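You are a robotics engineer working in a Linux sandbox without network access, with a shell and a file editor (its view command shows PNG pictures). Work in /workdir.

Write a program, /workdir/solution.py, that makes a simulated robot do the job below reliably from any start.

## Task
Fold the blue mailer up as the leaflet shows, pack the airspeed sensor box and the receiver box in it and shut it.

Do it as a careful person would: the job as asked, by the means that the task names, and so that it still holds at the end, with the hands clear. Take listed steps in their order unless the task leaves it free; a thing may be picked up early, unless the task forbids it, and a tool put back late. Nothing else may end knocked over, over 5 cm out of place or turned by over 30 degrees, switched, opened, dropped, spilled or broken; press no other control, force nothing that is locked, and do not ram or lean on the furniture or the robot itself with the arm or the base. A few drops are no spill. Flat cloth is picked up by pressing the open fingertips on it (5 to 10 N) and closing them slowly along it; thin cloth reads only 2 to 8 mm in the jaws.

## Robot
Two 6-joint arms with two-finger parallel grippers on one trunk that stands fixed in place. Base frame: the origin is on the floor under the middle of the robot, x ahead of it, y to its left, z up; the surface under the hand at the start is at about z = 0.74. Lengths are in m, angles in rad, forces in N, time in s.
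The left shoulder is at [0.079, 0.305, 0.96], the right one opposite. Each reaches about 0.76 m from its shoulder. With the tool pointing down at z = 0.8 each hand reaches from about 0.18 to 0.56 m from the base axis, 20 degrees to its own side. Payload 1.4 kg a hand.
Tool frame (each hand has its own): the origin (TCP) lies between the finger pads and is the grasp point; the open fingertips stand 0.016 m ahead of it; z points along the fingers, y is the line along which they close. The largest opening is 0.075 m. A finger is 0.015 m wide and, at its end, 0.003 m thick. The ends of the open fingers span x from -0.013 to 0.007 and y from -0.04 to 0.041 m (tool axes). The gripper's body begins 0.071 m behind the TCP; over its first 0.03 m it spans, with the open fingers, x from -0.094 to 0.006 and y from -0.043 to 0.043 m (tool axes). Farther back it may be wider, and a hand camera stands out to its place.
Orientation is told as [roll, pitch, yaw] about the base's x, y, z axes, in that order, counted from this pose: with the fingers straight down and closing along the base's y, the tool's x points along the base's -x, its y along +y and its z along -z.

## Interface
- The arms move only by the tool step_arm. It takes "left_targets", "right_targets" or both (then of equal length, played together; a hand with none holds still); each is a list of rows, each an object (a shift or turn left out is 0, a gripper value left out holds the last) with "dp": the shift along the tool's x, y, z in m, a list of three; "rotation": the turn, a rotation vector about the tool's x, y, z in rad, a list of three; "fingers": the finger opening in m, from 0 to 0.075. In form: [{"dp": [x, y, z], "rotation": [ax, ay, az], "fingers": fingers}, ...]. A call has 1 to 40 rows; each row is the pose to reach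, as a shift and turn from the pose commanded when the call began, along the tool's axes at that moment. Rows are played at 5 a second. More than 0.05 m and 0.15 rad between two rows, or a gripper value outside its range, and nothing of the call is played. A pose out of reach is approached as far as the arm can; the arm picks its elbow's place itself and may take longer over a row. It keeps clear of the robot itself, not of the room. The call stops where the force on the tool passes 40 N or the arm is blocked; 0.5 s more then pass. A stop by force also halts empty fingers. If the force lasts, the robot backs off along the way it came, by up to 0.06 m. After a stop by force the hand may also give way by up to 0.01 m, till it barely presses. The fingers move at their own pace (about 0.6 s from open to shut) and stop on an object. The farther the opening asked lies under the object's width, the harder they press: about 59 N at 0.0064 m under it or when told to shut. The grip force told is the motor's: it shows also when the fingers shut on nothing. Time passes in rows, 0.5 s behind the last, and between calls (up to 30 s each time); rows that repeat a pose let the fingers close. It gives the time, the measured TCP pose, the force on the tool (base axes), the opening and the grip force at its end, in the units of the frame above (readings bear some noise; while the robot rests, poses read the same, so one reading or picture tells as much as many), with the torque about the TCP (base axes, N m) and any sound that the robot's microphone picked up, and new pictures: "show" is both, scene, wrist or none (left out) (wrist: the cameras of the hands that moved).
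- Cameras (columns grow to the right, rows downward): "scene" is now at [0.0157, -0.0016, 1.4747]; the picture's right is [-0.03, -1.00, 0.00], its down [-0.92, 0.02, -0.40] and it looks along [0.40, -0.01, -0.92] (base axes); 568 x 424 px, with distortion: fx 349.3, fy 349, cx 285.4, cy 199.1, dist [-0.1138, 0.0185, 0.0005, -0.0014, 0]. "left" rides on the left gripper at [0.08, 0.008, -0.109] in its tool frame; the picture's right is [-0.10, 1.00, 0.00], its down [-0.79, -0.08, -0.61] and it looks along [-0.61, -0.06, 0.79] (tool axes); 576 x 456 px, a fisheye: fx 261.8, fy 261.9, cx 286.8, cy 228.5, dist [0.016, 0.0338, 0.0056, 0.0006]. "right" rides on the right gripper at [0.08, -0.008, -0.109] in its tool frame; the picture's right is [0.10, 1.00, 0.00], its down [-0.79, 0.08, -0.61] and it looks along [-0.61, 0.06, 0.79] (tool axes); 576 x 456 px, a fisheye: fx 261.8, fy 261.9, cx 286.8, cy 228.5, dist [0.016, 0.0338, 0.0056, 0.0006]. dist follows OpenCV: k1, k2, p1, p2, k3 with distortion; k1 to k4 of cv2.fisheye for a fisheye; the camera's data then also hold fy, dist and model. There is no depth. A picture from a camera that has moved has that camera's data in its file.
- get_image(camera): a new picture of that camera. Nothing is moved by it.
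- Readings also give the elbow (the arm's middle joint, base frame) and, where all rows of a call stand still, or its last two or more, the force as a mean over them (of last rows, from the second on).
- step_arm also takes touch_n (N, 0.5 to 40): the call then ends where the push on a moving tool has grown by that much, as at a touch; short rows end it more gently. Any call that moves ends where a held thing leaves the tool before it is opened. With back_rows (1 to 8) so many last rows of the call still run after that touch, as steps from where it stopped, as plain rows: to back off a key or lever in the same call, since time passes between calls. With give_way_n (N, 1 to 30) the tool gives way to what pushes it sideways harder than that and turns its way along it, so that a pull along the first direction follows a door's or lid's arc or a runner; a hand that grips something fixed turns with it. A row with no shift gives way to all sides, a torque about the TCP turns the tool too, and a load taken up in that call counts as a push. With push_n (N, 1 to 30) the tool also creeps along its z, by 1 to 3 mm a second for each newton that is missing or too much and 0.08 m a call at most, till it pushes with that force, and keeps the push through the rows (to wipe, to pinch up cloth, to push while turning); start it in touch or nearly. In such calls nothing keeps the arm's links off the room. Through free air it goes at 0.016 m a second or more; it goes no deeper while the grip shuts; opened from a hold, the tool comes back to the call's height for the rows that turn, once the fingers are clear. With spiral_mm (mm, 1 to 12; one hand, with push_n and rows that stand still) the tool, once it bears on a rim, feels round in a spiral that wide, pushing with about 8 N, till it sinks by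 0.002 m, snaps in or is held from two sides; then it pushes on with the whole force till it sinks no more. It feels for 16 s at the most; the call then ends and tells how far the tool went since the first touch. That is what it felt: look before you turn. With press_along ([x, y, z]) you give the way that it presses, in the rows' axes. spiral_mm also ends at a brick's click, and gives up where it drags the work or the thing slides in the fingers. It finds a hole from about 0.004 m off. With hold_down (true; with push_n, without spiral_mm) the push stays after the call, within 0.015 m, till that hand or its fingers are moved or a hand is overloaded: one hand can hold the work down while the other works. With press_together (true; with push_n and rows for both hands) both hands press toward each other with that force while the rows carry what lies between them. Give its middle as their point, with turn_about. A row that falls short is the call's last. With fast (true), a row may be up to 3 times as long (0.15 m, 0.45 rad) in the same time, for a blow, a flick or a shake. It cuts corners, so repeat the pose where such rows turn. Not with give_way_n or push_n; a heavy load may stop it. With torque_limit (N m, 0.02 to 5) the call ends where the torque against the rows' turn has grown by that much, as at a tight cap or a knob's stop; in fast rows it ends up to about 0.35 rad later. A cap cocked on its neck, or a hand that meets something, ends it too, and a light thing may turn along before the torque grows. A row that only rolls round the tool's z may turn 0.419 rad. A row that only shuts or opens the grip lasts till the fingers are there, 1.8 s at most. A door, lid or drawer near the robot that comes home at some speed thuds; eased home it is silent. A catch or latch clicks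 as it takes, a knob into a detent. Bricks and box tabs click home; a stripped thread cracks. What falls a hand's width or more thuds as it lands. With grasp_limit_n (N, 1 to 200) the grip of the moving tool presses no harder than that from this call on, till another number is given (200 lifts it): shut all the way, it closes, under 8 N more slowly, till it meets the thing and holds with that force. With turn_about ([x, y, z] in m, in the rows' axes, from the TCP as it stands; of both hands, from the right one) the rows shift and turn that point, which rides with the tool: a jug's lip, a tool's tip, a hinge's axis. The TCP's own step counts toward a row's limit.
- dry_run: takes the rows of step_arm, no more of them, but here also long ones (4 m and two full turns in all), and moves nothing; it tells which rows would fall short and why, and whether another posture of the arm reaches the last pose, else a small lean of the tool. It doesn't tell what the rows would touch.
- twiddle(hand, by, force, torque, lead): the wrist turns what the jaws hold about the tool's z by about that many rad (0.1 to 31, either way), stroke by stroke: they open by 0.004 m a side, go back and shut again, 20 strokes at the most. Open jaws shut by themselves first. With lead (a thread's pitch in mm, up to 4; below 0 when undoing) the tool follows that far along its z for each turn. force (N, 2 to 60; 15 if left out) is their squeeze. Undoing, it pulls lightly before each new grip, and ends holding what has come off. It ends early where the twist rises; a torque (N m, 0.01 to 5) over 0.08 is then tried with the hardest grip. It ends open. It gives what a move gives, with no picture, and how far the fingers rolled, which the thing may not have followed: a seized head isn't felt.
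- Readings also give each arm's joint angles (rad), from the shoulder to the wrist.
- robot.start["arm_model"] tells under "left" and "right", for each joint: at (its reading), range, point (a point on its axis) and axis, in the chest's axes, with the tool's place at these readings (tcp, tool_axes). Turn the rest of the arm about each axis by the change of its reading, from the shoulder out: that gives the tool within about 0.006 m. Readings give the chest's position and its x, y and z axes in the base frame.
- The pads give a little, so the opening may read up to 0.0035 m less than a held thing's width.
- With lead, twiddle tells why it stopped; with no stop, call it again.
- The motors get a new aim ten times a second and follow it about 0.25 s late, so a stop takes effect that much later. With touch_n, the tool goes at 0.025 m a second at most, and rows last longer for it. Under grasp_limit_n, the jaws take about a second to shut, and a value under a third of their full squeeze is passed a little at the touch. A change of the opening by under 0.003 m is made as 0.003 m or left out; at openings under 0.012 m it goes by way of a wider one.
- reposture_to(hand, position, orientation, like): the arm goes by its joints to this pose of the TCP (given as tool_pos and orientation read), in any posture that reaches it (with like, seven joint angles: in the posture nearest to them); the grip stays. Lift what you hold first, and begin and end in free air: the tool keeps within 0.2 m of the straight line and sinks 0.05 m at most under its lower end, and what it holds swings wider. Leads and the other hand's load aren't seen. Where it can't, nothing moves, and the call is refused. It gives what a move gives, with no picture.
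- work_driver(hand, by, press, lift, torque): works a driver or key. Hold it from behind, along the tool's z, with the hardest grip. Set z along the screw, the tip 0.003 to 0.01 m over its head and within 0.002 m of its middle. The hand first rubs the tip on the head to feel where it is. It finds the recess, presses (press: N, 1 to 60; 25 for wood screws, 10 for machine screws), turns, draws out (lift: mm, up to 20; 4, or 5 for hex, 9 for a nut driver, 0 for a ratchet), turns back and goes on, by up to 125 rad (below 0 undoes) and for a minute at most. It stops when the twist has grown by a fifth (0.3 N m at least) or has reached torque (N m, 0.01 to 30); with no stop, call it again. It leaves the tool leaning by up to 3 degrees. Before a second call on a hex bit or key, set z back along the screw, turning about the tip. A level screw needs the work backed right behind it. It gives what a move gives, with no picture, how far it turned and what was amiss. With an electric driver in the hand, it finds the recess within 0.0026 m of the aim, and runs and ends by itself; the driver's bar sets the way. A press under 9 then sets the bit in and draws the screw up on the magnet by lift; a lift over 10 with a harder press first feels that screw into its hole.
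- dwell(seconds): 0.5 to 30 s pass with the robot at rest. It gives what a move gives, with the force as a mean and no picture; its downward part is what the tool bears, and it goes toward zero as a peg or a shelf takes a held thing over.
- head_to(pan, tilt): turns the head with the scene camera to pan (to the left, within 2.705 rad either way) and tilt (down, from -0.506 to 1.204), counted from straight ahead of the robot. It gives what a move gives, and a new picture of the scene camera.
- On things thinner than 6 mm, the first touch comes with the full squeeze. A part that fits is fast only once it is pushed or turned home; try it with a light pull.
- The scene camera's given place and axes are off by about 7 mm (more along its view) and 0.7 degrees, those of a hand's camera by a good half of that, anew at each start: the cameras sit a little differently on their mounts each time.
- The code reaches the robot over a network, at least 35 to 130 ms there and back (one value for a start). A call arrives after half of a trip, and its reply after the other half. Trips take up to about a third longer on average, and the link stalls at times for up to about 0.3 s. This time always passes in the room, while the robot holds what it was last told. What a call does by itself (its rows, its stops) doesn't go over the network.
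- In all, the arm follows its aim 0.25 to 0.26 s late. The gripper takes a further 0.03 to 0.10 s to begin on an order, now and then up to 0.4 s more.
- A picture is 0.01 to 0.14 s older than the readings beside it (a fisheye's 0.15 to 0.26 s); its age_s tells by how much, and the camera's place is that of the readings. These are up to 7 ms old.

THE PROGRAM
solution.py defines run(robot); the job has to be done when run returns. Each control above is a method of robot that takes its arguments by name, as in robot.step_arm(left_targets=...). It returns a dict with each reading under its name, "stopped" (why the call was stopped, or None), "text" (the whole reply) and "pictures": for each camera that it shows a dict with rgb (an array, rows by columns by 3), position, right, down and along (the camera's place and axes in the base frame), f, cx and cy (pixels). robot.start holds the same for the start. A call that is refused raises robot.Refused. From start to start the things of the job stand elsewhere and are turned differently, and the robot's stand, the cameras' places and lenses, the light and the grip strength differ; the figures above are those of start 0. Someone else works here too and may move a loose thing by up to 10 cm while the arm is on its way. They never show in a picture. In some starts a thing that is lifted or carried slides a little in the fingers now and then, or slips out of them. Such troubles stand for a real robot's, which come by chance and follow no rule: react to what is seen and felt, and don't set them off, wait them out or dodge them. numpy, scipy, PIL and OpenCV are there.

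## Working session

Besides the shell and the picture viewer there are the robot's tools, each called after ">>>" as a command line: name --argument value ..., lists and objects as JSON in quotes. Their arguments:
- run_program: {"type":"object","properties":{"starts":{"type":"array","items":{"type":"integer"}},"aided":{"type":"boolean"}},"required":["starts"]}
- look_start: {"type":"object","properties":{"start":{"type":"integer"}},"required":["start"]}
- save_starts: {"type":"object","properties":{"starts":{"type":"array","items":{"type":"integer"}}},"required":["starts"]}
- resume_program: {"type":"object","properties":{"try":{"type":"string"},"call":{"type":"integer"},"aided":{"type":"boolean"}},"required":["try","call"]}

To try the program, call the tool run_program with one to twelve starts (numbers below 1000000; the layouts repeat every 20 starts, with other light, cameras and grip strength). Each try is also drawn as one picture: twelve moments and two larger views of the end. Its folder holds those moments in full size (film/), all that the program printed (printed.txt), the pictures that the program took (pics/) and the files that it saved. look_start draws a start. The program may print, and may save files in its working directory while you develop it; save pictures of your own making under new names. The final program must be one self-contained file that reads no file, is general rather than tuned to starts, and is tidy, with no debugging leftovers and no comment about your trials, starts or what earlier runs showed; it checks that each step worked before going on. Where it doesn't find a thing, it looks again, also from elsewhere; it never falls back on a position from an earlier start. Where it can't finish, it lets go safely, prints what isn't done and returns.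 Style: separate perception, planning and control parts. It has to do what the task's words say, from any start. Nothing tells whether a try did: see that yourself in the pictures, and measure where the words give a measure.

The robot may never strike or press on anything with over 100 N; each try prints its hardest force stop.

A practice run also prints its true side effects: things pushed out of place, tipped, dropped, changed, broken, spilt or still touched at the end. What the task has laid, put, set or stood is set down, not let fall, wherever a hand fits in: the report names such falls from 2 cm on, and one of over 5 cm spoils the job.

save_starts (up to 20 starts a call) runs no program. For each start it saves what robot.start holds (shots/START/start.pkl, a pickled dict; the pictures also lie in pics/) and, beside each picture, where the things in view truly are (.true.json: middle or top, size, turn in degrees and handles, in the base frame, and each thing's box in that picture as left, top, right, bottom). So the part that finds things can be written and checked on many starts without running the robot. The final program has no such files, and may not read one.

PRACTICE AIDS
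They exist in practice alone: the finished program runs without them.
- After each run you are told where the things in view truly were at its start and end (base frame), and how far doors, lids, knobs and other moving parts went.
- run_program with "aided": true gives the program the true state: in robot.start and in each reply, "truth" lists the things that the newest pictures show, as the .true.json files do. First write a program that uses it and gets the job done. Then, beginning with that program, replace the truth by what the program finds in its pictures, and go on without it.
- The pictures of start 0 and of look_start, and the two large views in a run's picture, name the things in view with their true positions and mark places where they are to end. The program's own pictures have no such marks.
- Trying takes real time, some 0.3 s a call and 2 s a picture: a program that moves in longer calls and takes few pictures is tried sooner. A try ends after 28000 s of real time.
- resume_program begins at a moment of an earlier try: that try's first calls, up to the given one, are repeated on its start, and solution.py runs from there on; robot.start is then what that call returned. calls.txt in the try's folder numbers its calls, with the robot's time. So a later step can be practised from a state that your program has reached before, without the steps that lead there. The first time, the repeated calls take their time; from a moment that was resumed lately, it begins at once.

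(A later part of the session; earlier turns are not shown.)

```bash
cd /workdir; cat src/p4_arms.py src/p5_plans.py
```

```text
# ----------------------------------------------------------------------------------------
# Control
# ----------------------------------------------------------------------------------------

DRIVEN_JOINTS = [0, 1, 3, 4, 5, 6]
JOINT_STIFFNESS = vec(80, 80, 80, 12, 12, 10) * 1000 * np.pi / 180   # N mm per degree
JOINT_LAG = vec(0.12, 0.25, 0.25, 0.2, 0.18, 0.16)                   # by which friction holds a joint back
READY_JOINTS = vec(15, 25, 100, 35, 80, 0)
ZEROED_JOINTS = vec(0, 53, 134, -6, 75, 1)                           # where the tool's read position is best
FINGER_END = 16.0


class Chain:
    """Kinematics of one arm in the table frame."""

    def __init__(self, start, hand):
        model = start["arm_model"][hand]
        chest = frame(nearest_turn(np.transpose(start["chest axes"])),
                      1000 * np.array(start["chest position"]) - TABLE_HEIGHT * Z)
        self.reference = np.degrees(model["at"])[DRIVEN_JOINTS]
        self.points = apply(chest, 1000 * np.array(model["point"])[DRIVEN_JOINTS])
        axes = np.array(model["axis"])[DRIVEN_JOINTS] @ chest[:3, :3].T
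        self.axes = axes / norm(axes, axis=1, keepdims=True)
        self.tool = chest @ frame(nearest_turn(np.transpose(model["tool_axes"])),
                                  1000 * np.array(model["tcp"]))
        self.low, self.high = np.degrees(model["range"])[DRIVEN_JOINTS].T

    def corrected(self, offsets, shift):
        """The chain that gives the true tool frame from joint readings with these offsets."""
        drift = self.forward(ZEROED_JOINTS + offsets)[0] - self.forward(ZEROED_JOINTS)[0]
        move, chain = frame(origin=shift - drift[:3, 3]), copy(self)
        chain.reference, chain.points, chain.tool = self.reference - offsets, apply(move, self.points), move @ self.tool
        return chain

    def forward(self, joints):
        """The tool frame, and a point and the direction of each joint axis."""
        link, points, axes = np.eye(4), [], []
        for point, axis, angle in zip(self.points, self.axes, joints - self.reference):
            points.append(apply(link, point))
            axes.append(link[:3, :3] @ axis)
            link = link @ hinge_frame(point, axis, angle)
        return link @ self.tool, np.array(points), np.array(axes)

    def inverse(self, tool, joints, at=(0, 0, 0), margin=0.0):
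        """Joints for a tool frame. Near a joint limit the tool leans so that its point `at` stays.

        Also returns how far that point misses and by how much the tool leans.
        """
        low, high = self.low + margin, self.high - margin
        low[2] += 2 * margin
        goal, weight = apply(tool, at), vec(1, 1, 1, 0.35, 0.35, 0.35)
        for _ in range(60):
            now, points, axes = self.forward(joints)
            point = apply(now, at)
            error = np.r_[goal - point, turn_vector(tool[:3, :3] @ now[:3, :3].T)]
            jacobian = np.vstack([np.radians(np.cross(axes, point - points)).T, axes.T])
            free = np.ones(6, bool)
            while True:
                moving = jacobian * weight[:, None] * free
                step = np.linalg.solve(moving.T @ moving + 1e-5 * np.eye(6), moving.T @ (error * weight))
                stuck = ((joints <= low) & (step < 0)) | ((joints >= high) & (step > 0))
                if not stuck.any():
                    break
                free &= ~stuck
            step *= 15 / max(np.abs(step).max(), 15)
            before, joints = joints, np.clip(joints + step, low, high)
            if np.abs(joints - before).max() < 1e-3:
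                break
        return joints, norm(error[:3]), norm(error[3:])


@dataclass
class Aim:
    """The tool's point `at` is to be at `point` and to exert `force` there."""
    point: np.ndarray
    attitude: np.ndarray
    opening: float = 0.0
    force: np.ndarray = field(default_factory=lambda: np.zeros(3))
    at: np.ndarray = field(default_factory=lambda: FINGER_END * Z)

    @property
    def tool(self):
        return frame(self.attitude, self.point - self.attitude @ self.at)

    def moved(self, transform):
        rotation = transform[:3, :3]
        return Aim(apply(transform, self.point), rotation @ self.attitude, self.opening,
                   rotation @ self.force, self.at)

    def for_hand(self, hand):
        flip = vec(1, SIGN[hand], 1)
        return Aim(self.point * flip, self.attitude * flip * flip[:, None], self.opening,
                   self.force * flip, self.at * flip)

    def pushing(self, *force):
        return replace(self, force=vec(*force))

    def opened(self, opening):
        return replace(self, opening=opening)

    def shifted(self, *shift):
        """The same pose elsewhere, in free air."""
        return replace(self, point=self.point + shift, force=np.zeros(3))

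    def landing(self):
        """Aims that come down gently on this one."""
        return [self.shifted(0, 0, height) for height in (20, 9, 5, 1)] + [self]

    def backed(self, distance):
        return self.shifted(*(-distance * self.attitude[:, 2]))

    def steps_to(self, goal, stride):
        """Evenly spaced aims from here to the goal."""
        start = apply(self.tool, goal.at)
        swing = turn_vector(self.attitude.T @ goal.attitude)
        count = 1 + int(max(norm(goal.point - start) / stride, norm(swing) / max(0.21 * stride, 2),
                            norm((goal.tool - self.tool)[:3, 3]) / 35, norm(goal.force - self.force) / 3))
        return [Aim(start + t * (goal.point - start), self.attitude @ turn(t * swing),
                    self.opening + t * (goal.opening - self.opening),
                    self.force + t * (goal.force - self.force), goal.at)
                for t in np.arange(1, count + 1) / count]


def attitude(yaw=0, roll=0, pitch=0):
    """Yaw swings the camera from the robot's side outward, roll leans the hand outward
    (at yaw 90 away from the robot) and pitch lowers the camera."""
    return turn(-yaw * Z) @ turn(-roll * X) @ turn(-pitch * Y) @ FINGERS_DOWN


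def aim(x, y, z, yaw=0, roll=0, pitch=0, opening=0.0):
    return Aim(vec(x, y, z), attitude(yaw, roll, pitch), opening)


@dataclass
class Row:
    """An aim, the joints for it and the way they last turned, and the frame to command."""
    aim: Aim
    joints: np.ndarray
    heading: np.ndarray
    command: np.ndarray

    def split_to(self, row):
        """The next row, with more before it if it is too far for one."""
        step = inv(self.command) @ row.command
        shift, swing = step[:3, 3], turn_vector(step[:3, :3])
        count = 1 + int(max(norm(shift) / 48, norm(swing) / 8.4))
        return [replace(row, command=self.command @ frame(turn(t * swing), t * shift))
                for t in np.arange(1, count + 1) / count]


class Arm:
    """What is known of one arm: its last command, its readings and their errors."""

    def __init__(self, start, hand):
        self.hand, self.read_chain = hand, Chain(start, hand)
        self.mount = np.zeros(6)          # shift and turn of the camera on its mount
        self.sag = 0.0                    # how much lower the fingers are felt to be than the camera tells
        self.calibrate(np.zeros(12))
        self.note(start)
        self.anchor()

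    def calibrate(self, errors):
        """Errors: of the six joint readings, of the arm's place and of the camera's turn about the fingertips."""
        self.errors = errors.copy()
        self.chain = self.read_chain.corrected(errors[:6], errors[6:9] - self.sag * Z)

    def note(self, reply):
        hand = self.hand
        self.reading = frame(Rotation.from_euler("xyz", reply[hand + "_orientation"]).as_matrix() @ FINGERS_DOWN,
                             1000 * np.array(reply[hand + "_tool_pos"]) - TABLE_HEIGHT * Z)
        rough = np.degrees(reply[hand + "_joint angles"])[DRIVEN_JOINTS]
        self.joints = self.read_chain.inverse(self.reading, rough, margin=-3)[0]
        self.opening = 1000 * reply[hand + "_gripper_width"]

    def anchor(self):
        """Takes the place where the arm is for the one that it was told."""
        tool = self.tool
        here = Aim(apply(tool, FINGER_END * Z), tool[:3, :3], float(np.clip(self.opening, 0, 75)))
        self.last = Row(here, self.joints, np.zeros(6), self.reading)

    def restate(self):
        """Brings the last aim in line with a new calibration."""
        tool = self.chain.forward(self.last.joints)[0]
        self.last.aim = replace(self.aim, point=apply(tool, self.aim.at), attitude=tool[:3, :3])

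    @property
    def tool(self):
        return self.chain.forward(self.joints)[0]

    @property
    def aim(self):
        return self.last.aim

    @property
    def miss(self):
        return apply(self.tool, self.aim.at) - self.aim.point

    @property
    def softness(self):
        """By how many mm the aimed point gives way to each N."""
        tool, points, axes = self.chain.forward(self.joints)
        levers = np.cross(axes, apply(tool, self.aim.at) - points)
        return levers.T * np.radians(1 / JOINT_STIFFNESS) @ levers + 0.8 * np.eye(3)

    def reaches(self, goal, lean=3):
        _, miss, leaning = self.chain.inverse(goal.tool, READY_JOINTS, goal.at, margin=6)
        return miss < 2 and leaning < lean

    def plan(self, aims, stride):
        """Rows that take the soft joints through the aims, against their friction and the forces."""
        rows = [self.last]
        for goal in aims:
            for step in rows[-1].aim.steps_to(goal, stride):
                joints, miss, lean = self.chain.inverse(step.tool, rows[-1].joints, step.at, margin=6)
                if miss > 5 or lean > 25:
                    raise Trouble(f"a place is out of the {self.hand} arm's reach")
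                tool, points, axes = self.chain.forward(joints)
                torque = np.cross(axes, apply(tool, step.at) - points) @ step.force
                heading = np.clip(rows[-1].heading + 2 * (joints - rows[-1].joints), -1, 1)
                told = joints + torque / JOINT_STIFFNESS + heading * JOINT_LAG
                told = np.clip(told, self.chain.low + 1, self.chain.high - 1)
                rows += rows[-1].split_to(Row(step, joints, heading, self.read_chain.forward(told)[0]))
        return rows[1:]


class Arms:
    """Plays aims, given in the table frame, on both arms."""

    def __init__(self, robot):
        self.robot = robot
        self.arm = {hand: Arm(robot.start, hand) for hand in HANDS}
        self.clicks = 0

    def __getitem__(self, hand):
        return self.arm[hand]

    def call(self, control, **options):
        try:
            reply = getattr(self.robot, control)(**options)
        except self.robot.Refused as refusal:
            raise Trouble(f"refused: {refusal}") from refusal
        if control != "get_image":
            for arm in self.arm.values():
                arm.note(reply)
        self.clicks += sum(line.count("click") for line in reply["text"].splitlines() if "heard" in line)
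        return reply

    def picture(self, hand):
        return self.call("get_image", camera=hand)["pictures"][hand]

    def wait(self, seconds):
        self.call("dwell", seconds=seconds)

    def play(self, paths, stride=30, rest=1, holding=False, **options):
        """Moves each named hand through its aims and rests for some rows.

        Unless the hand is `holding` something, it goes on when a thing leaves its fingers.
        """
        plans = {hand: self[hand].plan(aims, stride) for hand, aims in paths.items()}
        count = max(map(len, plans.values())) + rest
        plans = {hand: plan + plan[-1:] * (count - len(plan)) for hand, plan in plans.items()}
        while count:
            reply = self.send({hand: plan[:40] for hand, plan in plans.items()}, **options)
            done, stop = min(count, 40), reply["stopped"] or ("out of reach" in reply["text"] and "a row fell short")
            if stop:
                for hand in plans:
                    self[hand].anchor()
                if holding or "held thing" not in stop:
                    raise Trouble(stop)
                done = min(int(re.search(r"row (\d+)", stop).group(1)), done) - 1
                ways = {hand: self[hand].last.split_to(plan[done]) for hand, plan in plans.items()}
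                longest = max(map(len, ways.values()))
                plans = {hand: way + way[-1:] * (longest - len(way)) + plans[hand][done + 1:]
                         for hand, way in ways.items()}
            else:
                plans = {hand: plan[done:] for hand, plan in plans.items()}
            count = max(map(len, plans.values()))

    def track(self, hand, aims, limit, mask=np.eye(3), **options):
        """Goes from aim to aim, adding up to `limit` to their force as the hand is found to lag."""
        arm, extra = self[hand], np.zeros(3)
        for goal, part in zip(aims, np.broadcast_to(mask, (len(aims), 3, 3))):
            self.play({hand: [replace(goal, force=goal.force + part @ extra)]}, rest=0, **options)
            extra = part @ extra - 0.7 * np.linalg.pinv(part @ arm.softness @ part, 1e-3) @ arm.miss
            extra *= limit / max(norm(extra), limit)

    def send(self, plans, **options):
        for hand, plan in plans.items():
            origin = inv(self[hand].last.command)
            steps = [(origin @ row.command, row.aim.opening) for row in plan]
            options[hand + "_targets"] = [
                dict(dp=(step[:3, 3] / 1000).tolist(), rotation=np.radians(turn_vector(step[:3, :3])).tolist(),
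                     fingers=float(np.clip(opening, 0, 75)) / 1000) for step, opening in steps]
        reply = self.call("step_arm", show="none", **options)
        for hand, plan in plans.items():
            self[hand].last = plan[-1]
        return reply

    def resync(self, hand):
        """Tells the arm its last command outright; rows are relative and lose it at a stop."""
        command = self[hand].last.command
        self.call("reposture_to", hand=hand, position=((command[:3, 3] + TABLE_HEIGHT * Z) / 1000).tolist(),
                  orientation=Rotation.from_matrix(command[:3, :3] @ FINGERS_DOWN).as_euler("xyz").tolist(),
                  like=np.insert(np.radians(self[hand].last.joints), 2, 0).tolist())


# ----------------------------------------------------------------------------------------
# Planning: the use of the table
# ----------------------------------------------------------------------------------------

GRASP_PITCH, GRASP_HEIGHT = 27.0, 5.0
WORK_X, WING_YAW, GRIP_X = 422.0, 5.0, 188.0


def choose_places(clear):
    """Where the blank is to lie while its wing is picked up, and where it is to be folded."""
    x, y = TABLE.cells[:, 0, 0], TABLE.cells[0, :, 1]
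    lane = y[largest_patch(clear[(x > 340) & (x < 470)].mean(0, keepdims=True) > 0.75)[0]]
    middle = min(lane.max() - 320, max(lane.min() + 290, 0))
    depth = x[clear[:, np.abs(y - middle - 20) < 90].mean(1) > 0.8]
    ahead = min(max(depth.min() + 40, 268), depth.max() - 296)
    return vec(np.clip(ahead, 250, 290), middle, WING_YAW), vec(WORK_X, middle, 0)


def drag_zone(start, goal):
    """The cells that the flat blank passes over."""
    return TABLE.cover([face for t in np.linspace(-0.05, 1.15, 13)
                        for face in Mailer(start + t * (goal - start)).faces()], 10)


def work_zone(flat, work):
    """The cells that the mailer and the hands low beside it need."""
    outlines = [apply(flat_frame(*place), block(*bounds, 0, 0)) for place, bounds in (
        (flat, (-130, 298, -152, 152)), (flat, (140, 250, 0, 215)), (flat, (-70, 70, -238, 238)),
        (work, (-150, 90, -238, 238)), (work, (-70, 60, -310, 310)))]
    return TABLE.cover(outlines)


def grasp(hand, place, height):
    """The aim, in the table frame, that takes a box across its long sides."""
    yaw = (-SIGN[hand] * place[2] + 88) % 180 - 88
    return aim(-3, 0, height, 0, 0, GRASP_PITCH).moved(flat_frame(*place[:2], -SIGN[hand] * yaw))


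def choose_hand(arms, place, lean=12):
    """The nearer of the hands that can take a box there, or None."""
    hands = HANDS if place[1] > 0 else HANDS[::-1]
    return next((hand for hand in hands if arms[hand].reaches(grasp(hand, place, 3), lean)), None)


def choose_spot(arms, item, clear, zone):
    """The nearest place on the clear table and out of the zone that a box can be set down at."""
    hand, spots = choose_hand(arms, item.place), []
    for yaw in (0, -90 * SIGN.get(hand, 0)):
        def fitting(cells, margins):
            size = np.int32((item.size[:2] + margins) / TABLE.STEP) | 1
            return cv2.erode(cells.astype(np.uint8), np.ones(size[::-1] if yaw else size, np.uint8)) > 0

        spots += [(norm(cell - item.place[:2]) + abs(yaw) / 3, *cell, yaw)
                  for cell in TABLE.cells[fitting(clear, (24, 36)) & fitting(~zone, (6, 6))]]
    for _, *spot in sorted(spots)[::5]:
        if hand and spot[0] > 230 and arms[hand].reaches(grasp(hand, spot, 3)):
            return np.array(spot)
    return None


# ----------------------------------------------------------------------------------------
# Planning: motions of the left hand in the mailer frame
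# ----------------------------------------------------------------------------------------

SURVEY = [aim(*pose, opening=75) for pose in (
    (330, 170, 220, 0, 10, 15), (400, 190, 200, 45, 0, 25), (430, 150, 160, 90, 0, 25),
    (350, 115, 110, 90, -20, 30), (380, 130, 90, 20, 30, 10), (430, 140, 100, 10, 55, 10),
    (370, 130, 80, -15, 55, 10), (390, 110, 100, 0, 0, 27), (430, 220, 130, 0, 15, 0),
    (300, 230, 170, 20, 20, 25))]
LOOKOUT = aim(-70, 165, 140, 45, 10, 25, opening=75)

# Where one hand presses the mailer down while the other works.
HOLD_LID = aim(170, 50, CARD, 90, -12, 25).pushing(0, 0, -18)
HOLD_FLAT_FLOOR = aim(0, 50, CARD, 90, -8, 33).pushing(0, 0, -14)
HOLD_FRONT_WALL = aim(-84, 45, CARD, 90, -14, 25).pushing(0, 0, -14)
HOLD_SIDE_FLAP = aim(0, 185, CARD, 0, 15, 0).pushing(0, 0, -14)
HOLD_FLOOR_BACK = aim(22, 36, CARD, 90, -8, 34).pushing(0, 0, -24)
HOLD_FLOOR = aim(5, 42, CARD, 90, -10, 22).pushing(0, 0, -22)
HOLD_FLOOR_FRONT = aim(-10, 35, CARD, 90, -8, 12).pushing(0, 0, -20)


def crease_force(angle, length, lever):
    """The push on a panel that holds its crease at that angle."""
    return 0.75 * length * np.radians(min(angle, 11 + 0.445 * (angle - 11))) / lever


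def on_panel(name, angles, point, push, lean, at, opening=0.0):
    """An aim at a point of the flat blank, folded by the angles, pushing the way that its panel folds."""
    placed = panel_frames(angles)[name]
    return Aim(apply(placed, point), attitude(*lean), opening, push * placed[:3, 2], vec(*at))


def dragging(start, goal):
    """Aims in the table frame that press a fingertip on the flat blank and take it from place to place."""
    count = 1 + int(max(abs(goal - start) / [25, 25, 10]))
    points = [apply(flat_frame(*place), (95, 75, CARD)) for place in np.linspace(start, goal, count + 1)]
    way = (points[-1] - points[-2]) / (norm(points[-1] - points[-2]) + 0.5)
    points.append(points[-1] + (8 + 0.08 * norm(points[-1] - points[0])) * way)
    return [Aim(point, attitude(0, 12, np.interp(point[0], [320, 560], [0, 25])), force=4.8 * way - 6 * Z)
            for point in points]


@dataclass
class Pry:
    """Lifts a flat flap by its cut edge: the outer finger pushes it towards its crease and up."""
    x: float
    edge: float
    length: float
    top: float
    push: float
    opening: float
    last_roll: float

    def at(self, out, height, inward=0, up=0):
        roll = np.interp(-out, [4, 30], [5, self.last_roll])
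        return Aim(vec(self.x, self.edge + out, height), attitude(0, roll, 0), self.opening,
                   vec(0, -inward, up), vec(0, self.opening / 2, FINGER_END))

    def hover(self):
        return self.at(12, 30)

    def touch(self):
        return [self.at(*values) for values in (
            (12, 12), (9, 4), (8, 0, 0, -2), (8, 0, 0, -3), (0, 0, 4, -3), (0, 0, 6, -4),
            (0, 0, self.push, -4), (0, 0, self.push, -4))]

    def lift(self, out, height):
        """From where the finger has met the edge."""
        path = []
        for angle in np.linspace(0, self.top, 2 + int(np.radians(self.top) * self.length / 9))[1:]:
            cos, sin = cos_sin(angle)
            end = out + self.length * (cos - 1), height + self.length * sin
            path.append(self.at(*end, self.push * cos, 1.7 - 0.6 * self.push * sin))
        return path + [self.at(end[0] + 4, end[1]), self.at(16, end[1]), self.at(16, end[1] + 25)]


PRY_WING = Pry(x=186, edge=WING_END, length=54, top=38, push=8, opening=75, last_roll=5)
PRY_SIDE = Pry(x=-6, edge=INNER_END, length=62, top=62, push=10, opening=50, last_roll=24)


def on_wing(back, wing, y=109, z=CARD / 2, yaw=14, opening=0.0, finger=0.0):
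    """The jaws about the lid's wing; `finger` is the tool's y that is placed."""
    jaws = replace(aim(GRIP_X, y, z, yaw, 90, 0, opening), at=vec(0, finger, FINGER_END))
    return jaws.moved(panel_frames({"back": back, "left wing": wing})["left wing"])


def scooping_wing(y, z, down=0):
    return replace(on_wing(0, 43, yaw=0, opening=24, finger=12), point=vec(GRIP_X, y, z)).pushing(0, 0, -down)


def carrying_wing(grip, back, wing, push=1.0, down=0.0):
    """The back wall is turned by way of the lid and its wing, pinched at x = grip.

    What a push downward does to the wall is taken off the push sideways.
    """
    cos, sin = cos_sin(back)
    force = push * crease_force(back, 180, WALL_HEIGHT)
    top = on_panel("back", {"back": back}, (LID_X, 100, CARD / 2), force, (), Z)
    if down:
        top = top.pushing(-max(force + down * cos, 0) / sin, 0, -down)
    tool = frame(origin=(grip - GRIP_X) * vec(cos, 0, sin)) @ on_wing(back, wing).tool
    return replace(top, attitude=tool[:3, :3], at=apply(inv(tool), top.point))


def tilting(grip, front, back, wing):
    """The same with the front wall held on the table, so that the floor rises about it."""
    return carrying_wing(grip, back, wing, 0).moved(inv(panel_frames({"front": front})["front"]))


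def at_front_edge(front, depth, gap=0):
    """Shut fingers against the front wall's edge, their end some depth under it."""
    force = 0 if gap else crease_force(front, 180, 63)
    edge = on_panel("front", {"front": front}, (-WALL_X - WALL_HEIGHT, 27, 0), force, (90, -22, 34), (3, 0, FINGER_END))
    return replace(edge, point=edge.point - (gap + 1, 0, depth), force=edge.force + (0 if gap else X))


def on_front_wall(front, push=1.0, pitch=46):
    return on_panel("front", {"front": front}, (-WALL_X - 52, 26, -2), push * crease_force(front, 180, 52),
                    (90, -22, pitch), (3, 0, FINGER_END))


def sweeping_side(angle, way):
    """The side of the fingertip that meets a panel that is swept over, by the panel's angle."""
    return -2.5 + way * np.interp(angle, [50, 120], [5.5, -5.5]), 0, FINGER_END


def on_ear(wall, wall_angle, ear, yaw, height, push=1.0, gap=0, roll=62):
    way = 1 if wall == "back" else -1
    return on_panel(f"left {wall} ear", {wall: wall_angle, f"left {wall} ear": ear},
                    (way * (WALL_X + height), EAR_Y + 41, -gap), push * crease_force(ear, 57, 41),
                    (yaw, roll, 5), sweeping_side(ear, way))


def folding_ear(wall, wall_angle):
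    """Aims beside the flat ear, then round to well past square, and back out."""
    yaws = (12, 12, 5, -5, -15, -24, -28, -30) if wall == "back" else (-15, -15, -15, -12, -10, -8, -5, -3)
    fold = [on_ear(wall, np.interp(ear, [0, 90], [wall_angle, 84]), ear, yaw, height, 2.5 if ear > 140 else 1, 0 if ear else 12)
            for ear, yaw, height in zip((0, 15, 40, 65, 90, 112, 130, 146), yaws, (32, 32, 30, 26, 22, 18, 16, 16))]
    yaw = -25 if wall == "back" else -8
    leave = [on_ear(wall, 84, 122, yaw, 14, roll=60), on_ear(wall, 84, 100, yaw, 12, 0.5, roll=58),
             aim(0, 125, 18, yaw, 58, 5), aim(0, 170, 40, yaw, 58, 5)]
    return [fold[0].shifted(0, 28, 18)] + fold, leave


def straightening(wall):
    """Aims that push a leaning wall past upright, from its end."""
    way, yaw = (1, 12) if wall == "back" else (-1, -10)
    before, pushed, after = (
        on_panel(wall, {wall: angle}, (way * (WALL_X + 34), 82, -gap), push, (yaw, 66, 5), sweeping_side(0, way))
        for angle, gap, push in ((76, 12, 0), (97, 0, 1), (80, 8, 0)))
    return [before.shifted(0, 60, 20), before, pushed, after, after.shifted(0, 60, 20)]


SIDE_X = -20.0


def side_angles(outer, top, inner):
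    return {"left outer": outer, "left top": top, "left inner": inner}


def scooping_side(y, z, down=0):
    return Aim(vec(0, y, z), attitude(0, 52, 15), 0, -down * Z, vec(3, 2, FINGER_END))


def raising_side():
    """The inner finger lifts the side flap by the back of its inner wall, opening as it goes."""
    return [on_panel("left inner", side_angles(outer, top, inner), (np.interp(outer, [20, 80], [0, SIDE_X]), INNER_Y + 42, -1),
                     0.7, (0, roll, pitch), (2, -opening / 2 - 1, FINGER_END), opening)
            for outer, top, inner, roll, pitch, opening in (
                (20, 6, 18, 52, 15, 0), (42, 8, 20, 56, 20, 0), (64, 9, 22, 58, 22, 30), (84, 10, 24, 58, 22, 70))]


def rolling_side():
    """The inner finger rolls the inner wall over while the outer one backs the outer wall."""
    path = []
    for top, inner, height in ((16, 48, 44), (18, 72, 40), (18, 95, 36), (20, 115, 32), (22, 128, 30)):
        angles = side_angles(87, top, inner)
        finger = on_panel("left inner", angles, (SIDE_X, INNER_Y + 42, -0.5), 0, (), Z)
        _, out, up = on_panel("left outer", angles, (0, SIDE_Y + height, 0), 0, (), Z).point - finger.point
        opening = np.hypot(out, up)
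        path.append(Aim(finger.point, attitude(0, np.degrees(np.arctan2(-up, out)), 19), opening,
                        vec(0, -1, -1), vec(2, -opening / 2, FINGER_END)))
    return path


def astride_side(z, opening, y=90, down=0):
    return Aim(vec(SIDE_X, y, z), attitude(0, 0, 16), opening, -down * Z, vec(2, 0, FINGER_END))


def over_side(z, down=0):
    return Aim(vec(SIDE_X, 88, z), attitude(0, 0, 14), 0, -down * Z, vec(2, 0, FINGER_END))


def behind_wing(wing, yaw, push=1.0, gap=0, roll=65):
    return on_panel("left wing", {"back": 88.5, "lid": -1, "left wing": wing}, (184, WING_Y + 42, -gap),
                    push * 75 / 42, (yaw, roll, 5), sweeping_side(wing, 1))


def folding_wing(most):
    """Aims behind the standing lid's wing, then round to well past square, and back out."""
    start = behind_wing(0, 12, 0, gap=14, roll=62)
    fold = [behind_wing(wing, yaw) for wing, yaw in (
        (20, 12), (45, 5), (70, -5), (92, -15), (115, -24), (135, -30), (152, -33), (most, -34))]
    leave = [behind_wing(*values) for values in ((135, -30, 0.5), (105, -20, 0.2), (80, -10, 0))]
    return [aim(10, 170, 140, 10, 55, 5), start.shifted(0, 28, 15), start] + fold, leave + [aim(-10, 150, 130, 0, 60, 5)]


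def on_tuck(tuck, lid, opening=0.0, down=0):
    """The jaws about the tuck flap, from above its corner."""
    placed = panel_frames({"back": 89, "lid": lid, "tuck": tuck})["tuck"]
    return Aim(apply(placed, (TUCK_X + 42, 48, CARD / 2)), placed[:3, :3] @ turn(90 * Y) @ attitude(90, 0, 52),
               opening, -down * Z, (FINGER_END - 8) * Z)


def astride_lid(lid, tuck, lever, down, roll=None, opening=None, gap=0):
    """The near fingertip on the tuck flap; the far one as far from their crease on the lid, unless told."""
    frames = panel_frames({"back": 89.3, "lid": lid, "tuck": tuck})
    near = apply(frames["tuck"], (TUCK_X + lever, 10, -gap))
    ahead, _, up = apply(frames["lid"], (TUCK_X - lever, 10, -gap)) - near
    if roll is None:
        roll, opening = np.degrees(np.arctan2(-up, ahead)), np.hypot(ahead, up)
    return Aim(near, attitude(90, roll, 32), opening, -down * Z, vec(2, -opening / 2, FINGER_END))


def on_lid(lid, roll, opening, down=0, gap=0):
    """The far fingertip on the lid."""
    point = apply(panel_frames({"back": 89.3, "lid": lid})["lid"], (TUCK_X - 45, 10, -gap))
    return Aim(point, attitude(90, roll, 32), opening, -down * Z, vec(2, opening / 2, FINGER_END))


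def shutting():
    """One quick move: the tuck flap is bent under, led in behind the front wall and the lid pressed home."""
    bend = [astride_lid(lid, tuck, 50, down, roll, opening) for lid, tuck, down, roll, opening in (
        (1, 55, 0, 0, 60), (4, 75, 1.5, 4, 60), (8, 97, 2.5, 8, 60), (12, 120, 2.5, 14, 56))]
    lead = [astride_lid(lid, 124, lever, down) for lid, lever, down in (
        (15, 48, 2.5), (30, 47, 2), (45, 46, 2), (57, 45, 2), (65, 45, 2))]
    press = [on_lid(*values) for values in (
        (67, -25, 46, 2), (70, -10, 52, 2), (78, 5, 52, 2), (88, 10, 40, 3), (90, 10, 40, 6))]
    return bend + lead + press
```

```bash
cd /workdir; cat src/p6_job.py
```

```text
# ----------------------------------------------------------------------------------------
# The job
# ----------------------------------------------------------------------------------------

def named(hand, **angles):
    """Angles or ranges by crease, with the side panels taken on that hand's side."""
    return {name if name in PANELS else f"{hand} {name.replace('_', ' ')}": value for name, value in angles.items()}


class Job:
    """Carries out the plans, looking before and after each."""

    def __init__(self, robot):
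        self.arms = Arms(robot)
        self.items = [Item("airspeed sensor box", "white", vec(76, 48, 19)), Item("receiver box", "yellow", vec(64, 42, 18))]
        self.mailer = self.clear = self.flat_place = self.work_place = None
        self.grip = None        # where the wing is pinched, while it is
        self.doubts = {}        # creases that may have moved since the last look, and their ranges

    # Moving and looking

    def placed(self, hand, aims):
        return [each.for_hand(hand).moved(self.mailer.pose) for each in aims]

    def move(self, hand, *aims, **options):
        """Plays aims that were planned in the mailer frame."""
        self.arms.play({hand: self.placed(hand, aims)}, **options)

    def lift(self, hand, height):
        here = self.arms[hand].aim
        self.arms.play({hand: [here.shifted(0, 0, 0), here.shifted(0, 0, height)]}, stride=25, rest=0)

    def withdraw(self, *hands):
        """From free air to the places that the mailer is looked at from."""
        x, y, yaw = self.mailer.place
        stand = flat_frame(np.clip(x, 390, 450), y, np.clip(yaw, -10, 10))
        self.arms.play({hand: [LOOKOUT.for_hand(hand).moved(stand)] for hand in hands}, rest=3)

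    def views(self, hands=HANDS):
        return [View(self.arms, hand, self.arms.picture(hand)) for hand in hands]

    def expect(self, hand, **changes):
        """Notes where creases should now stand: the likeliest angle, the least and the most."""
        changes = named(hand, **changes)
        self.mailer = self.mailer.folded({name: angles[0] for name, angles in changes.items()})
        self.doubts.update({name: angles[1:] for name, angles in changes.items()})

    def look(self, hands=HANDS):
        """Updates the mailer and returns how far it is from where it was."""
        before = self.mailer.place
        self.mailer, _ = follow_mailer(self.views(hands), self.mailer, self.doubts, 0.2 if self.grip is None else 2)
        self.doubts = {}
        return norm((self.mailer.place - before) * [1, 1, 2])

    def hover(self, paths):
        """Brings the hands over their work and makes sure that the mailer is still there."""
        for _ in range(3):
            self.arms.play({hand: self.placed(hand, aims) for hand, aims in paths.items()}, rest=3)
            if self.look(list(paths)) < 8:
                return
            paths = {hand: aims[-1:] for hand, aims in paths.items()}
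        raise Trouble("the mailer does not keep its place")

    def hold(self, hand, press):
        over = press.shifted(0, 0, 60 if self.mailer["front"] < 20 else 100)
        self.hover({hand: [over.shifted(-45, 0, 10)] * (self.mailer["left wing"] + self.mailer["right wing"] > 60) + [over]})
        self.move(hand, press.shifted(0, 0, 25), rest=0)
        self.move(hand, *replace(press, point=press.point + 2 * Z).landing(), rest=2)

    def let_go(self, hand):
        self.lift(hand, 105)
        if self.mailer["left wing"] + self.mailer["right wing"] > 60:
            self.arms.play({hand: [self.arms[hand].aim.shifted(-45, 0, 5)]}, rest=0)

    # Getting ready

    def survey(self):
        views = []
        for pose in SURVEY:
            self.arms.play({hand: [pose.for_hand(hand)] for hand in HANDS}, rest=3)
            views += self.views()
        for hand in HANDS:
            fit_mount([view for view in views if view.arm is self.arms[hand]])
        self.mailer, _ = find_blank(views)
        for arm in self.arms.arm.values():
            arm.restate()
        for item in self.items:
            item.place = find_item(views, item)
        self.clear = find_clear_table(views, self.mailer, self.items)
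        self.flat_place, self.work_place = choose_places(self.clear)
        self.feel_table()

    def pick(self, item):
        """Takes a box and returns the hand that holds it."""
        hand = choose_hand(self.arms, item.place)
        if not hand:
            raise Trouble(f"the {item.name} is out of reach")
        for _ in range(3):
            self.arms.play({hand: [grasp(hand, item.place, 75).opened(75)]}, rest=3)
            before, item.place = item.place, find_item(self.views([hand]), item, within=140)
            if norm(item.place[:2] - before[:2]) < 15:
                break
        jaws = grasp(hand, item.place, GRASP_HEIGHT).opened(item.size[1] + 20)
        self.arms.play({hand: [jaws.shifted(0, 0, 30), *jaws.landing()]}, rest=2)
        self.arms.play({hand: [jaws.opened(0)]}, rest=4, grasp_limit_n=10)
        if abs(self.arms[hand].opening - item.size[1]) > 6:
            raise Trouble(f"the {item.name} is not in the jaws")
        return hand

    def set_down(self, hand, item, place, floor, height, clearance):
        jaws = grasp(hand, place, floor + GRASP_HEIGHT)
        self.arms.play({hand: [self.arms[hand].aim.shifted(0, 0, height), jaws.shifted(0, 0, height)]},
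                       stride=22, holding=True)
        self.arms.play({hand: jaws.pushing(0, 0, -1).landing()}, stride=20, rest=2, holding=True)
        item.place = np.array(place)
        self.arms.play({hand: [jaws.opened(item.size[1] + clearance)]}, rest=2, grasp_limit_n=200)
        self.lift(hand, 100)

    def make_room(self, zone, later_zone):
        """Sets boxes that lie in a zone aside, if possible out of the later zone too."""
        for item, other in zip(self.items, self.items[::-1]):
            if (TABLE.cover([item.corners(item.place)]) & zone).any():
                clear = self.clear & ~TABLE.cover([other.corners(other.place), *self.mailer.faces()], 4)
                spot = choose_spot(self.arms, item, clear, zone | later_zone)
                spot = choose_spot(self.arms, item, clear, zone) if spot is None else spot
                if spot is not None:
                    hand = self.pick(item)
                    self.set_down(hand, item, spot, 0, 24, 20)
                    self.withdraw(hand)

    def press_blank(self, goal):
        """Sets a fingertip of each hand on the flat blank and returns their ways to a place."""
        paths = {hand: [each.for_hand(hand) for each in dragging(self.mailer.place * flip, goal * flip)]
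                 for hand, flip in zip(HANDS, (vec(1, 1, 1), vec(1, -1, -1)))}
        self.arms.play({hand: [path[0].shifted(0, 0, 50)] for hand, path in paths.items()}, rest=0)
        self.arms.play({hand: path[0].pushing(0, 0, -6).landing() for hand, path in paths.items()}, rest=2)
        return paths

    def feel_table(self):
        """Takes the fingertips' height from a touch."""
        paths = self.press_blank(self.mailer.place)
        for arm in self.arms.arm.values():
            arm.sag += arm.miss[2] - 1.2
            arm.calibrate(arm.errors)
            arm.restate()
        self.arms.play({hand: [path[0].shifted(0, 0, 70)] for hand, path in paths.items()}, rest=3)

    def drag(self, goal):
        """Slides the flat blank to a place."""
        for _ in range(6):
            if (abs(goal - self.mailer.place) < [9, 15, 4]).all():
                return
            self.arms.play({hand: path + [path[-1], path[-1].pushing(0, 0, -3), path[-1].shifted(0, 0, 10), path[-1].shifted(0, 0, 70)]
                            for hand, path in self.press_blank(goal).items()}, rest=3)
            self.mailer = replace(self.mailer, place=self.mailer.place + 0.85 * (goal - self.mailer.place))
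            self.look()

    def arrange(self):
        later = work_zone(self.flat_place, self.work_place)
        self.make_room(drag_zone(self.mailer.place, self.flat_place), later)
        self.drag(self.flat_place)
        self.withdraw(*HANDS)
        self.make_room(later, later)

    # Folding

    def pry(self, hand, pry):
        self.hover({hand: [pry.hover().shifted(0, 0, 40), pry.hover()]})
        self.move(hand, *pry.touch(), rest=0)
        _, out, height = self.arms[hand].miss @ self.mailer.pose[:3, :3] * [1, SIGN[hand], 1]
        self.move(hand, *pry.lift(out, height), rest=3)

    def pry_wing(self):
        self.hold("right", HOLD_LID)
        self.pry("left", PRY_WING)
        self.expect("left", wing=(11, 0, 30))
        self.look()
        self.lift("right", 60)

    def raise_back_wall(self):
        arm = self.arms["left"]
        self.hold("right", HOLD_FLAT_FLOOR)
        self.hover({"left": [scooping_wing(147, 50)]})
        self.move("left", *scooping_wing(144, 1, 0.5).landing(), rest=0)
        self.move("left", scooping_wing(119, 1, 0.5), stride=10)
        self.move("left", on_wing(0, 42, 119, -1, 4, 24, 12), on_wing(0, 42, 109, -1, 14, 24, 12), stride=8)
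        self.move("left", on_wing(0, 42, z=7, opening=14), on_wing(0, 42), stride=4, rest=4)
        if not 1.2 < arm.opening < 4:
            raise Trouble("the wing is not in the jaws")
        grip = self.grip = GRIP_X + arm.miss @ self.mailer.pose[:3, 0] + 3
        self.move("left", *(carrying_wing(grip, *angles) for angles in ((10, 36), (22, 30), (34, 25), (47, 21), (60, 17), (72, 15))),
                  holding=True)
        self.move("left", carrying_wing(grip, 72, 15, 0), holding=True)
        self.expect("left", back=(60, 45, 80), lid=(12, -5, 25), wing=(15, 5, 25), front=(0, -3, 5))
        self.lift("right", 80)

    def tilt_floor(self):
        here, grip = self.arms["left"].aim, self.grip
        goal = carrying_wing(grip, 72, 15, 0).shifted(16, 0, -4).pushing(1, 0, 0).moved(flat_frame(*self.work_place + [8, 0, -4]))
        self.arms.play({"left": [here.pushing(0, 0, -1), goal]}, stride=15, rest=2, holding=True)
        self.mailer = Mailer(self.work_place, self.mailer.angles)
        self.hold("right", HOLD_FRONT_WALL)
        self.move("left", *(tilting(grip, *angles) for angles in (
            (0, 68, 15), (15, 62, 14), (30, 55, 12), (45, 45, 11), (60, 35, 10), (78, 22, 8))), holding=True)
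        self.move("left", *(tilting(grip, *angles) for angles in ((60, 35, 10), (45, 45, 11), (34, 50, 12))), holding=True)
        self.lift("right", 70)
        self.move("left", tilting(grip, 17, 58, 14), tilting(grip, 0, 64, 15).shifted(4, 0, -3), holding=True)
        self.expect("left", front=(34, 10, 50), back=(58, 45, 80), lid=(6, -5, 20))
        self.withdraw("right")
        self.look(["right"])

    def fold_back_wall(self):
        grip = self.grip
        self.hold("right", HOLD_SIDE_FLAP)
        path = ((70, 14, 0), (82, 12, 2), (95, 7, 5), (108, 2, 5), (120, -3, 5), (132, -5, 5))
        ways = [self.mailer.pose[:3, :3] @ turn(-back * Y) @ Z for back, _, _ in path]
        self.arms.track("left", self.placed("left", [carrying_wing(grip, back, wing, 1, down) for back, wing, down in path]),
                        3, [np.outer(way, way) for way in ways], holding=True)
        self.move("left", carrying_wing(grip, 143, -5, 1, 10), holding=True)
        self.arms.wait(30)
        last = carrying_wing(grip, 88, -3, 0)
        self.move("left", carrying_wing(grip, 122, -5, 0.5), carrying_wing(grip, 104, -5, 0.2), last, holding=True)
        self.move("left", last.opened(50), rest=3)
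        self.grip = None
        self.move("left", last.opened(50).backed(45), aim(20, 200, 130, 0, 40, 0, 50), rest=0)
        self.let_go("right")
        self.expect("left", back=(84, 50, 95), lid=(0, -10, 35), wing=(5, -10, 25))
        self.withdraw(*HANDS)
        self.look()

    def fold_front_wall(self, hand="right"):
        self.hold(OTHER[hand], HOLD_FLOOR_BACK)
        front = self.mailer["front"]
        start = at_front_edge(front, 18, gap=12)
        self.move(hand, aim(-110, 100, 100, 90, -10, 15), start.shifted(0, 0, 40), start)
        self.arms.track(hand, self.placed(hand, [
            at_front_edge(front, 18), *(at_front_edge(angle, depth) for angle, depth in ((50, 15), (68, 12)) if angle > front + 5),
            on_front_wall(80, pitch=40), *map(on_front_wall, (92, 104, 116, 128, 138)), on_front_wall(142, 2.5)]), 4)
        self.arms.wait(30)
        self.move(hand, on_front_wall(120, 0.4), on_front_wall(95, 0.2), on_front_wall(70, 0))
        self.lift(hand, 60)
        self.withdraw(hand)
        self.let_go(OTHER[hand])
        self.expect(hand, front=(82, 20, 95), back=(self.mailer["back"], 65, 95))
        self.withdraw(OTHER[hand])
        self.look()

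    def fold_ears(self, hand):
        if min(self.mailer["front"], self.mailer["back"]) < 72:
            raise Trouble("the walls are not up")
        self.hold(OTHER[hand], HOLD_FLOOR)
        self.move(hand, aim(0, 190, 100, 20, 45, 10), aim(70, 170, 60, 12, 58, 5), rest=0)
        for wall in ("back", "front"):
            fold, leave = folding_ear(wall, self.mailer[wall])
            self.move(hand, *fold[:2])
            self.move(hand, *fold[2:], stride=12)
            self.arms.wait(25)
            self.move(hand, *leave, stride=20)
            self.expect(hand, **{wall: (80, 60, 95)})
        if hand == "left":
            for wall in ("back", "front"):
                self.move(hand, *straightening(wall), stride=20)
                self.expect(hand, **{wall: (84, 60, 95)})
        self.expect(hand, back_ear=(95, 0, 115), front_ear=(95, 0, 115))
        self.move(hand, aim(0, 190, 100, 20, 45, 10), rest=0)
        self.withdraw(hand)
        if hand == "right":
            self.let_go("left")
            self.withdraw("left")
        self.look()

    def pry_side(self, hand):
        if hand == "right":
            self.hold(OTHER[hand], HOLD_FLOOR)
        self.pry(hand, PRY_SIDE)
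        self.expect(hand, inner=(15, 0, 45), top=(2, -3, 20))
        self.look()

    def roll_side(self, hand):
        arm, clicks = self.arms[hand], self.arms.clicks
        self.move(hand, scooping_side(240, 45), scooping_side(238, 8))
        raising = raising_side()
        self.move(hand, scooping_side(234, 1, 2), scooping_side(214, 1, 2), scooping_side(207, 10), raising[0], stride=12)
        self.move(hand, *raising[1:], stride=20)
        for step in rolling_side():
            self.move(hand, step, stride=20, rest=0)
        self.move(hand, astride_side(30, 22, 85, 1), rest=2)
        self.move(hand, astride_side(30, 0, 88), rest=8, grasp_limit_n=200)
        for pinch, down in ((5, 12), (9, 20), (13, 27)):
            self.move(hand, astride_side(30, 0), rest=4, grasp_limit_n=pinch)
            self.move(hand, astride_side(26, 0, down=down), stride=3, rest=8)
            if self.arms.clicks > clicks:
                break
            self.move(hand, astride_side(20, 0), rest=0)
            self.move(hand, astride_side(20, 15), astride_side(32, 15), stride=5, rest=2, grasp_limit_n=200)
            self.move(hand, astride_side(30, 0), rest=8)
        self.move(hand, astride_side(24, 30), rest=3, grasp_limit_n=200)
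        self.move(hand, astride_side(95, 30))
        for down in (8, 20):
            if self.arms.clicks == clicks:
                self.move(hand, over_side(90), rest=3)
                self.move(hand, over_side(70), over_side(66, down), stride=10, rest=3)
                self.move(hand, over_side(68), over_side(100))
        self.expect(hand, outer=(90, 0, 100), top=(82, 0, 100), inner=(98, 0, 105), front=(88, 70, 95), back=(88, 70, 95),
                    back_ear=(90, 80, 100), front_ear=(90, 80, 100))
        self.withdraw(hand)
        self.let_go(OTHER[hand])
        self.withdraw(OTHER[hand])
        self.look()

    def fold_wing(self, hand):
        self.hold(OTHER[hand], HOLD_FLOOR_FRONT)
        fold, leave = folding_wing(163)
        self.move(hand, *fold[:3])
        self.move(hand, *fold[3:])
        self.arms.wait(15)
        self.move(hand, *leave, rest=0)
        self.expect(hand, wing=(96, 0, 115), lid=(0, -15, 15))
        self.withdraw(hand)
        self.let_go(OTHER[hand])
        self.withdraw(OTHER[hand])
        self.look()

    def pack(self, item):
        hand = self.pick(item)
        spot = apply(self.mailer.pose, (2, 29 * SIGN[hand], 0))
        self.set_down(hand, item, (*spot[:2], self.mailer.place[2]), CARD, 82, 8)
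        self.arms.play({hand: [self.arms[hand].aim.shifted(-50, 0, 15)]}, rest=0)
        self.withdraw(hand)
        self.look()

    def fold_tuck(self):
        hand = HANDS[int(self.mailer.place[1] < 0)]
        jaws = on_tuck(0, self.mailer["lid"], 40)
        self.move(hand, aim(0, 170, 260, 90, 0, 45, 40), jaws.backed(60), jaws)
        self.move(hand, jaws.opened(0), rest=4)
        self.move(hand, *(on_tuck(tuck, lid, down=4) for tuck, lid in ((20, 0), (45, 0), (70, 0), (88, 0))))
        self.arms.wait(10)
        self.move(hand, on_tuck(55, 0, down=1))
        self.move(hand, on_tuck(55, 0, 40), rest=3)
        self.move(hand, on_tuck(55, 0, 40).backed(60), rest=3)
        self.expect(hand, tuck=(49, 0, 80), lid=(0, -15, 15))
        self.look()

    def shut(self):
        hand = HANDS[int(self.mailer.place[1] < 0)]
        start = astride_lid(self.mailer["lid"] + 1, self.mailer["tuck"], 50, 0, 0, 60, gap=8)
        self.move(hand, aim(-40, 90, 270, 90, -20, 35, 60), start.shifted(0, 0, 40), start)
        self.move(hand, *shutting(), rest=3)
        self.move(hand, on_lid(90, 10, 40), on_lid(90, 10, 40, gap=60), rest=0)
        self.expect(hand, lid=(91, 0, 95), tuck=(88, 40, 100), wing=(90, 80, 100))
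        self.withdraw(hand)
        self.look()

    def steps(self):
        return [(self.survey,), (self.arrange,), (self.pry_wing,), (self.raise_back_wall,), (self.tilt_floor,),
                (self.fold_back_wall,), (self.fold_front_wall,),
                (self.fold_ears, "right"), (self.fold_ears, "left"), (self.pry_side, "left"), (self.roll_side, "left"),
                (self.pry_side, "right"), (self.roll_side, "right"),
                (self.fold_wing, "left"), (self.fold_wing, "right"),
                (self.pack, self.items[0]), (self.pack, self.items[1]), (self.fold_tuck,), (self.shut,)]


def run(robot):
    job = Job(robot)
    for step, *arguments in job.steps():
        step(*arguments)
```

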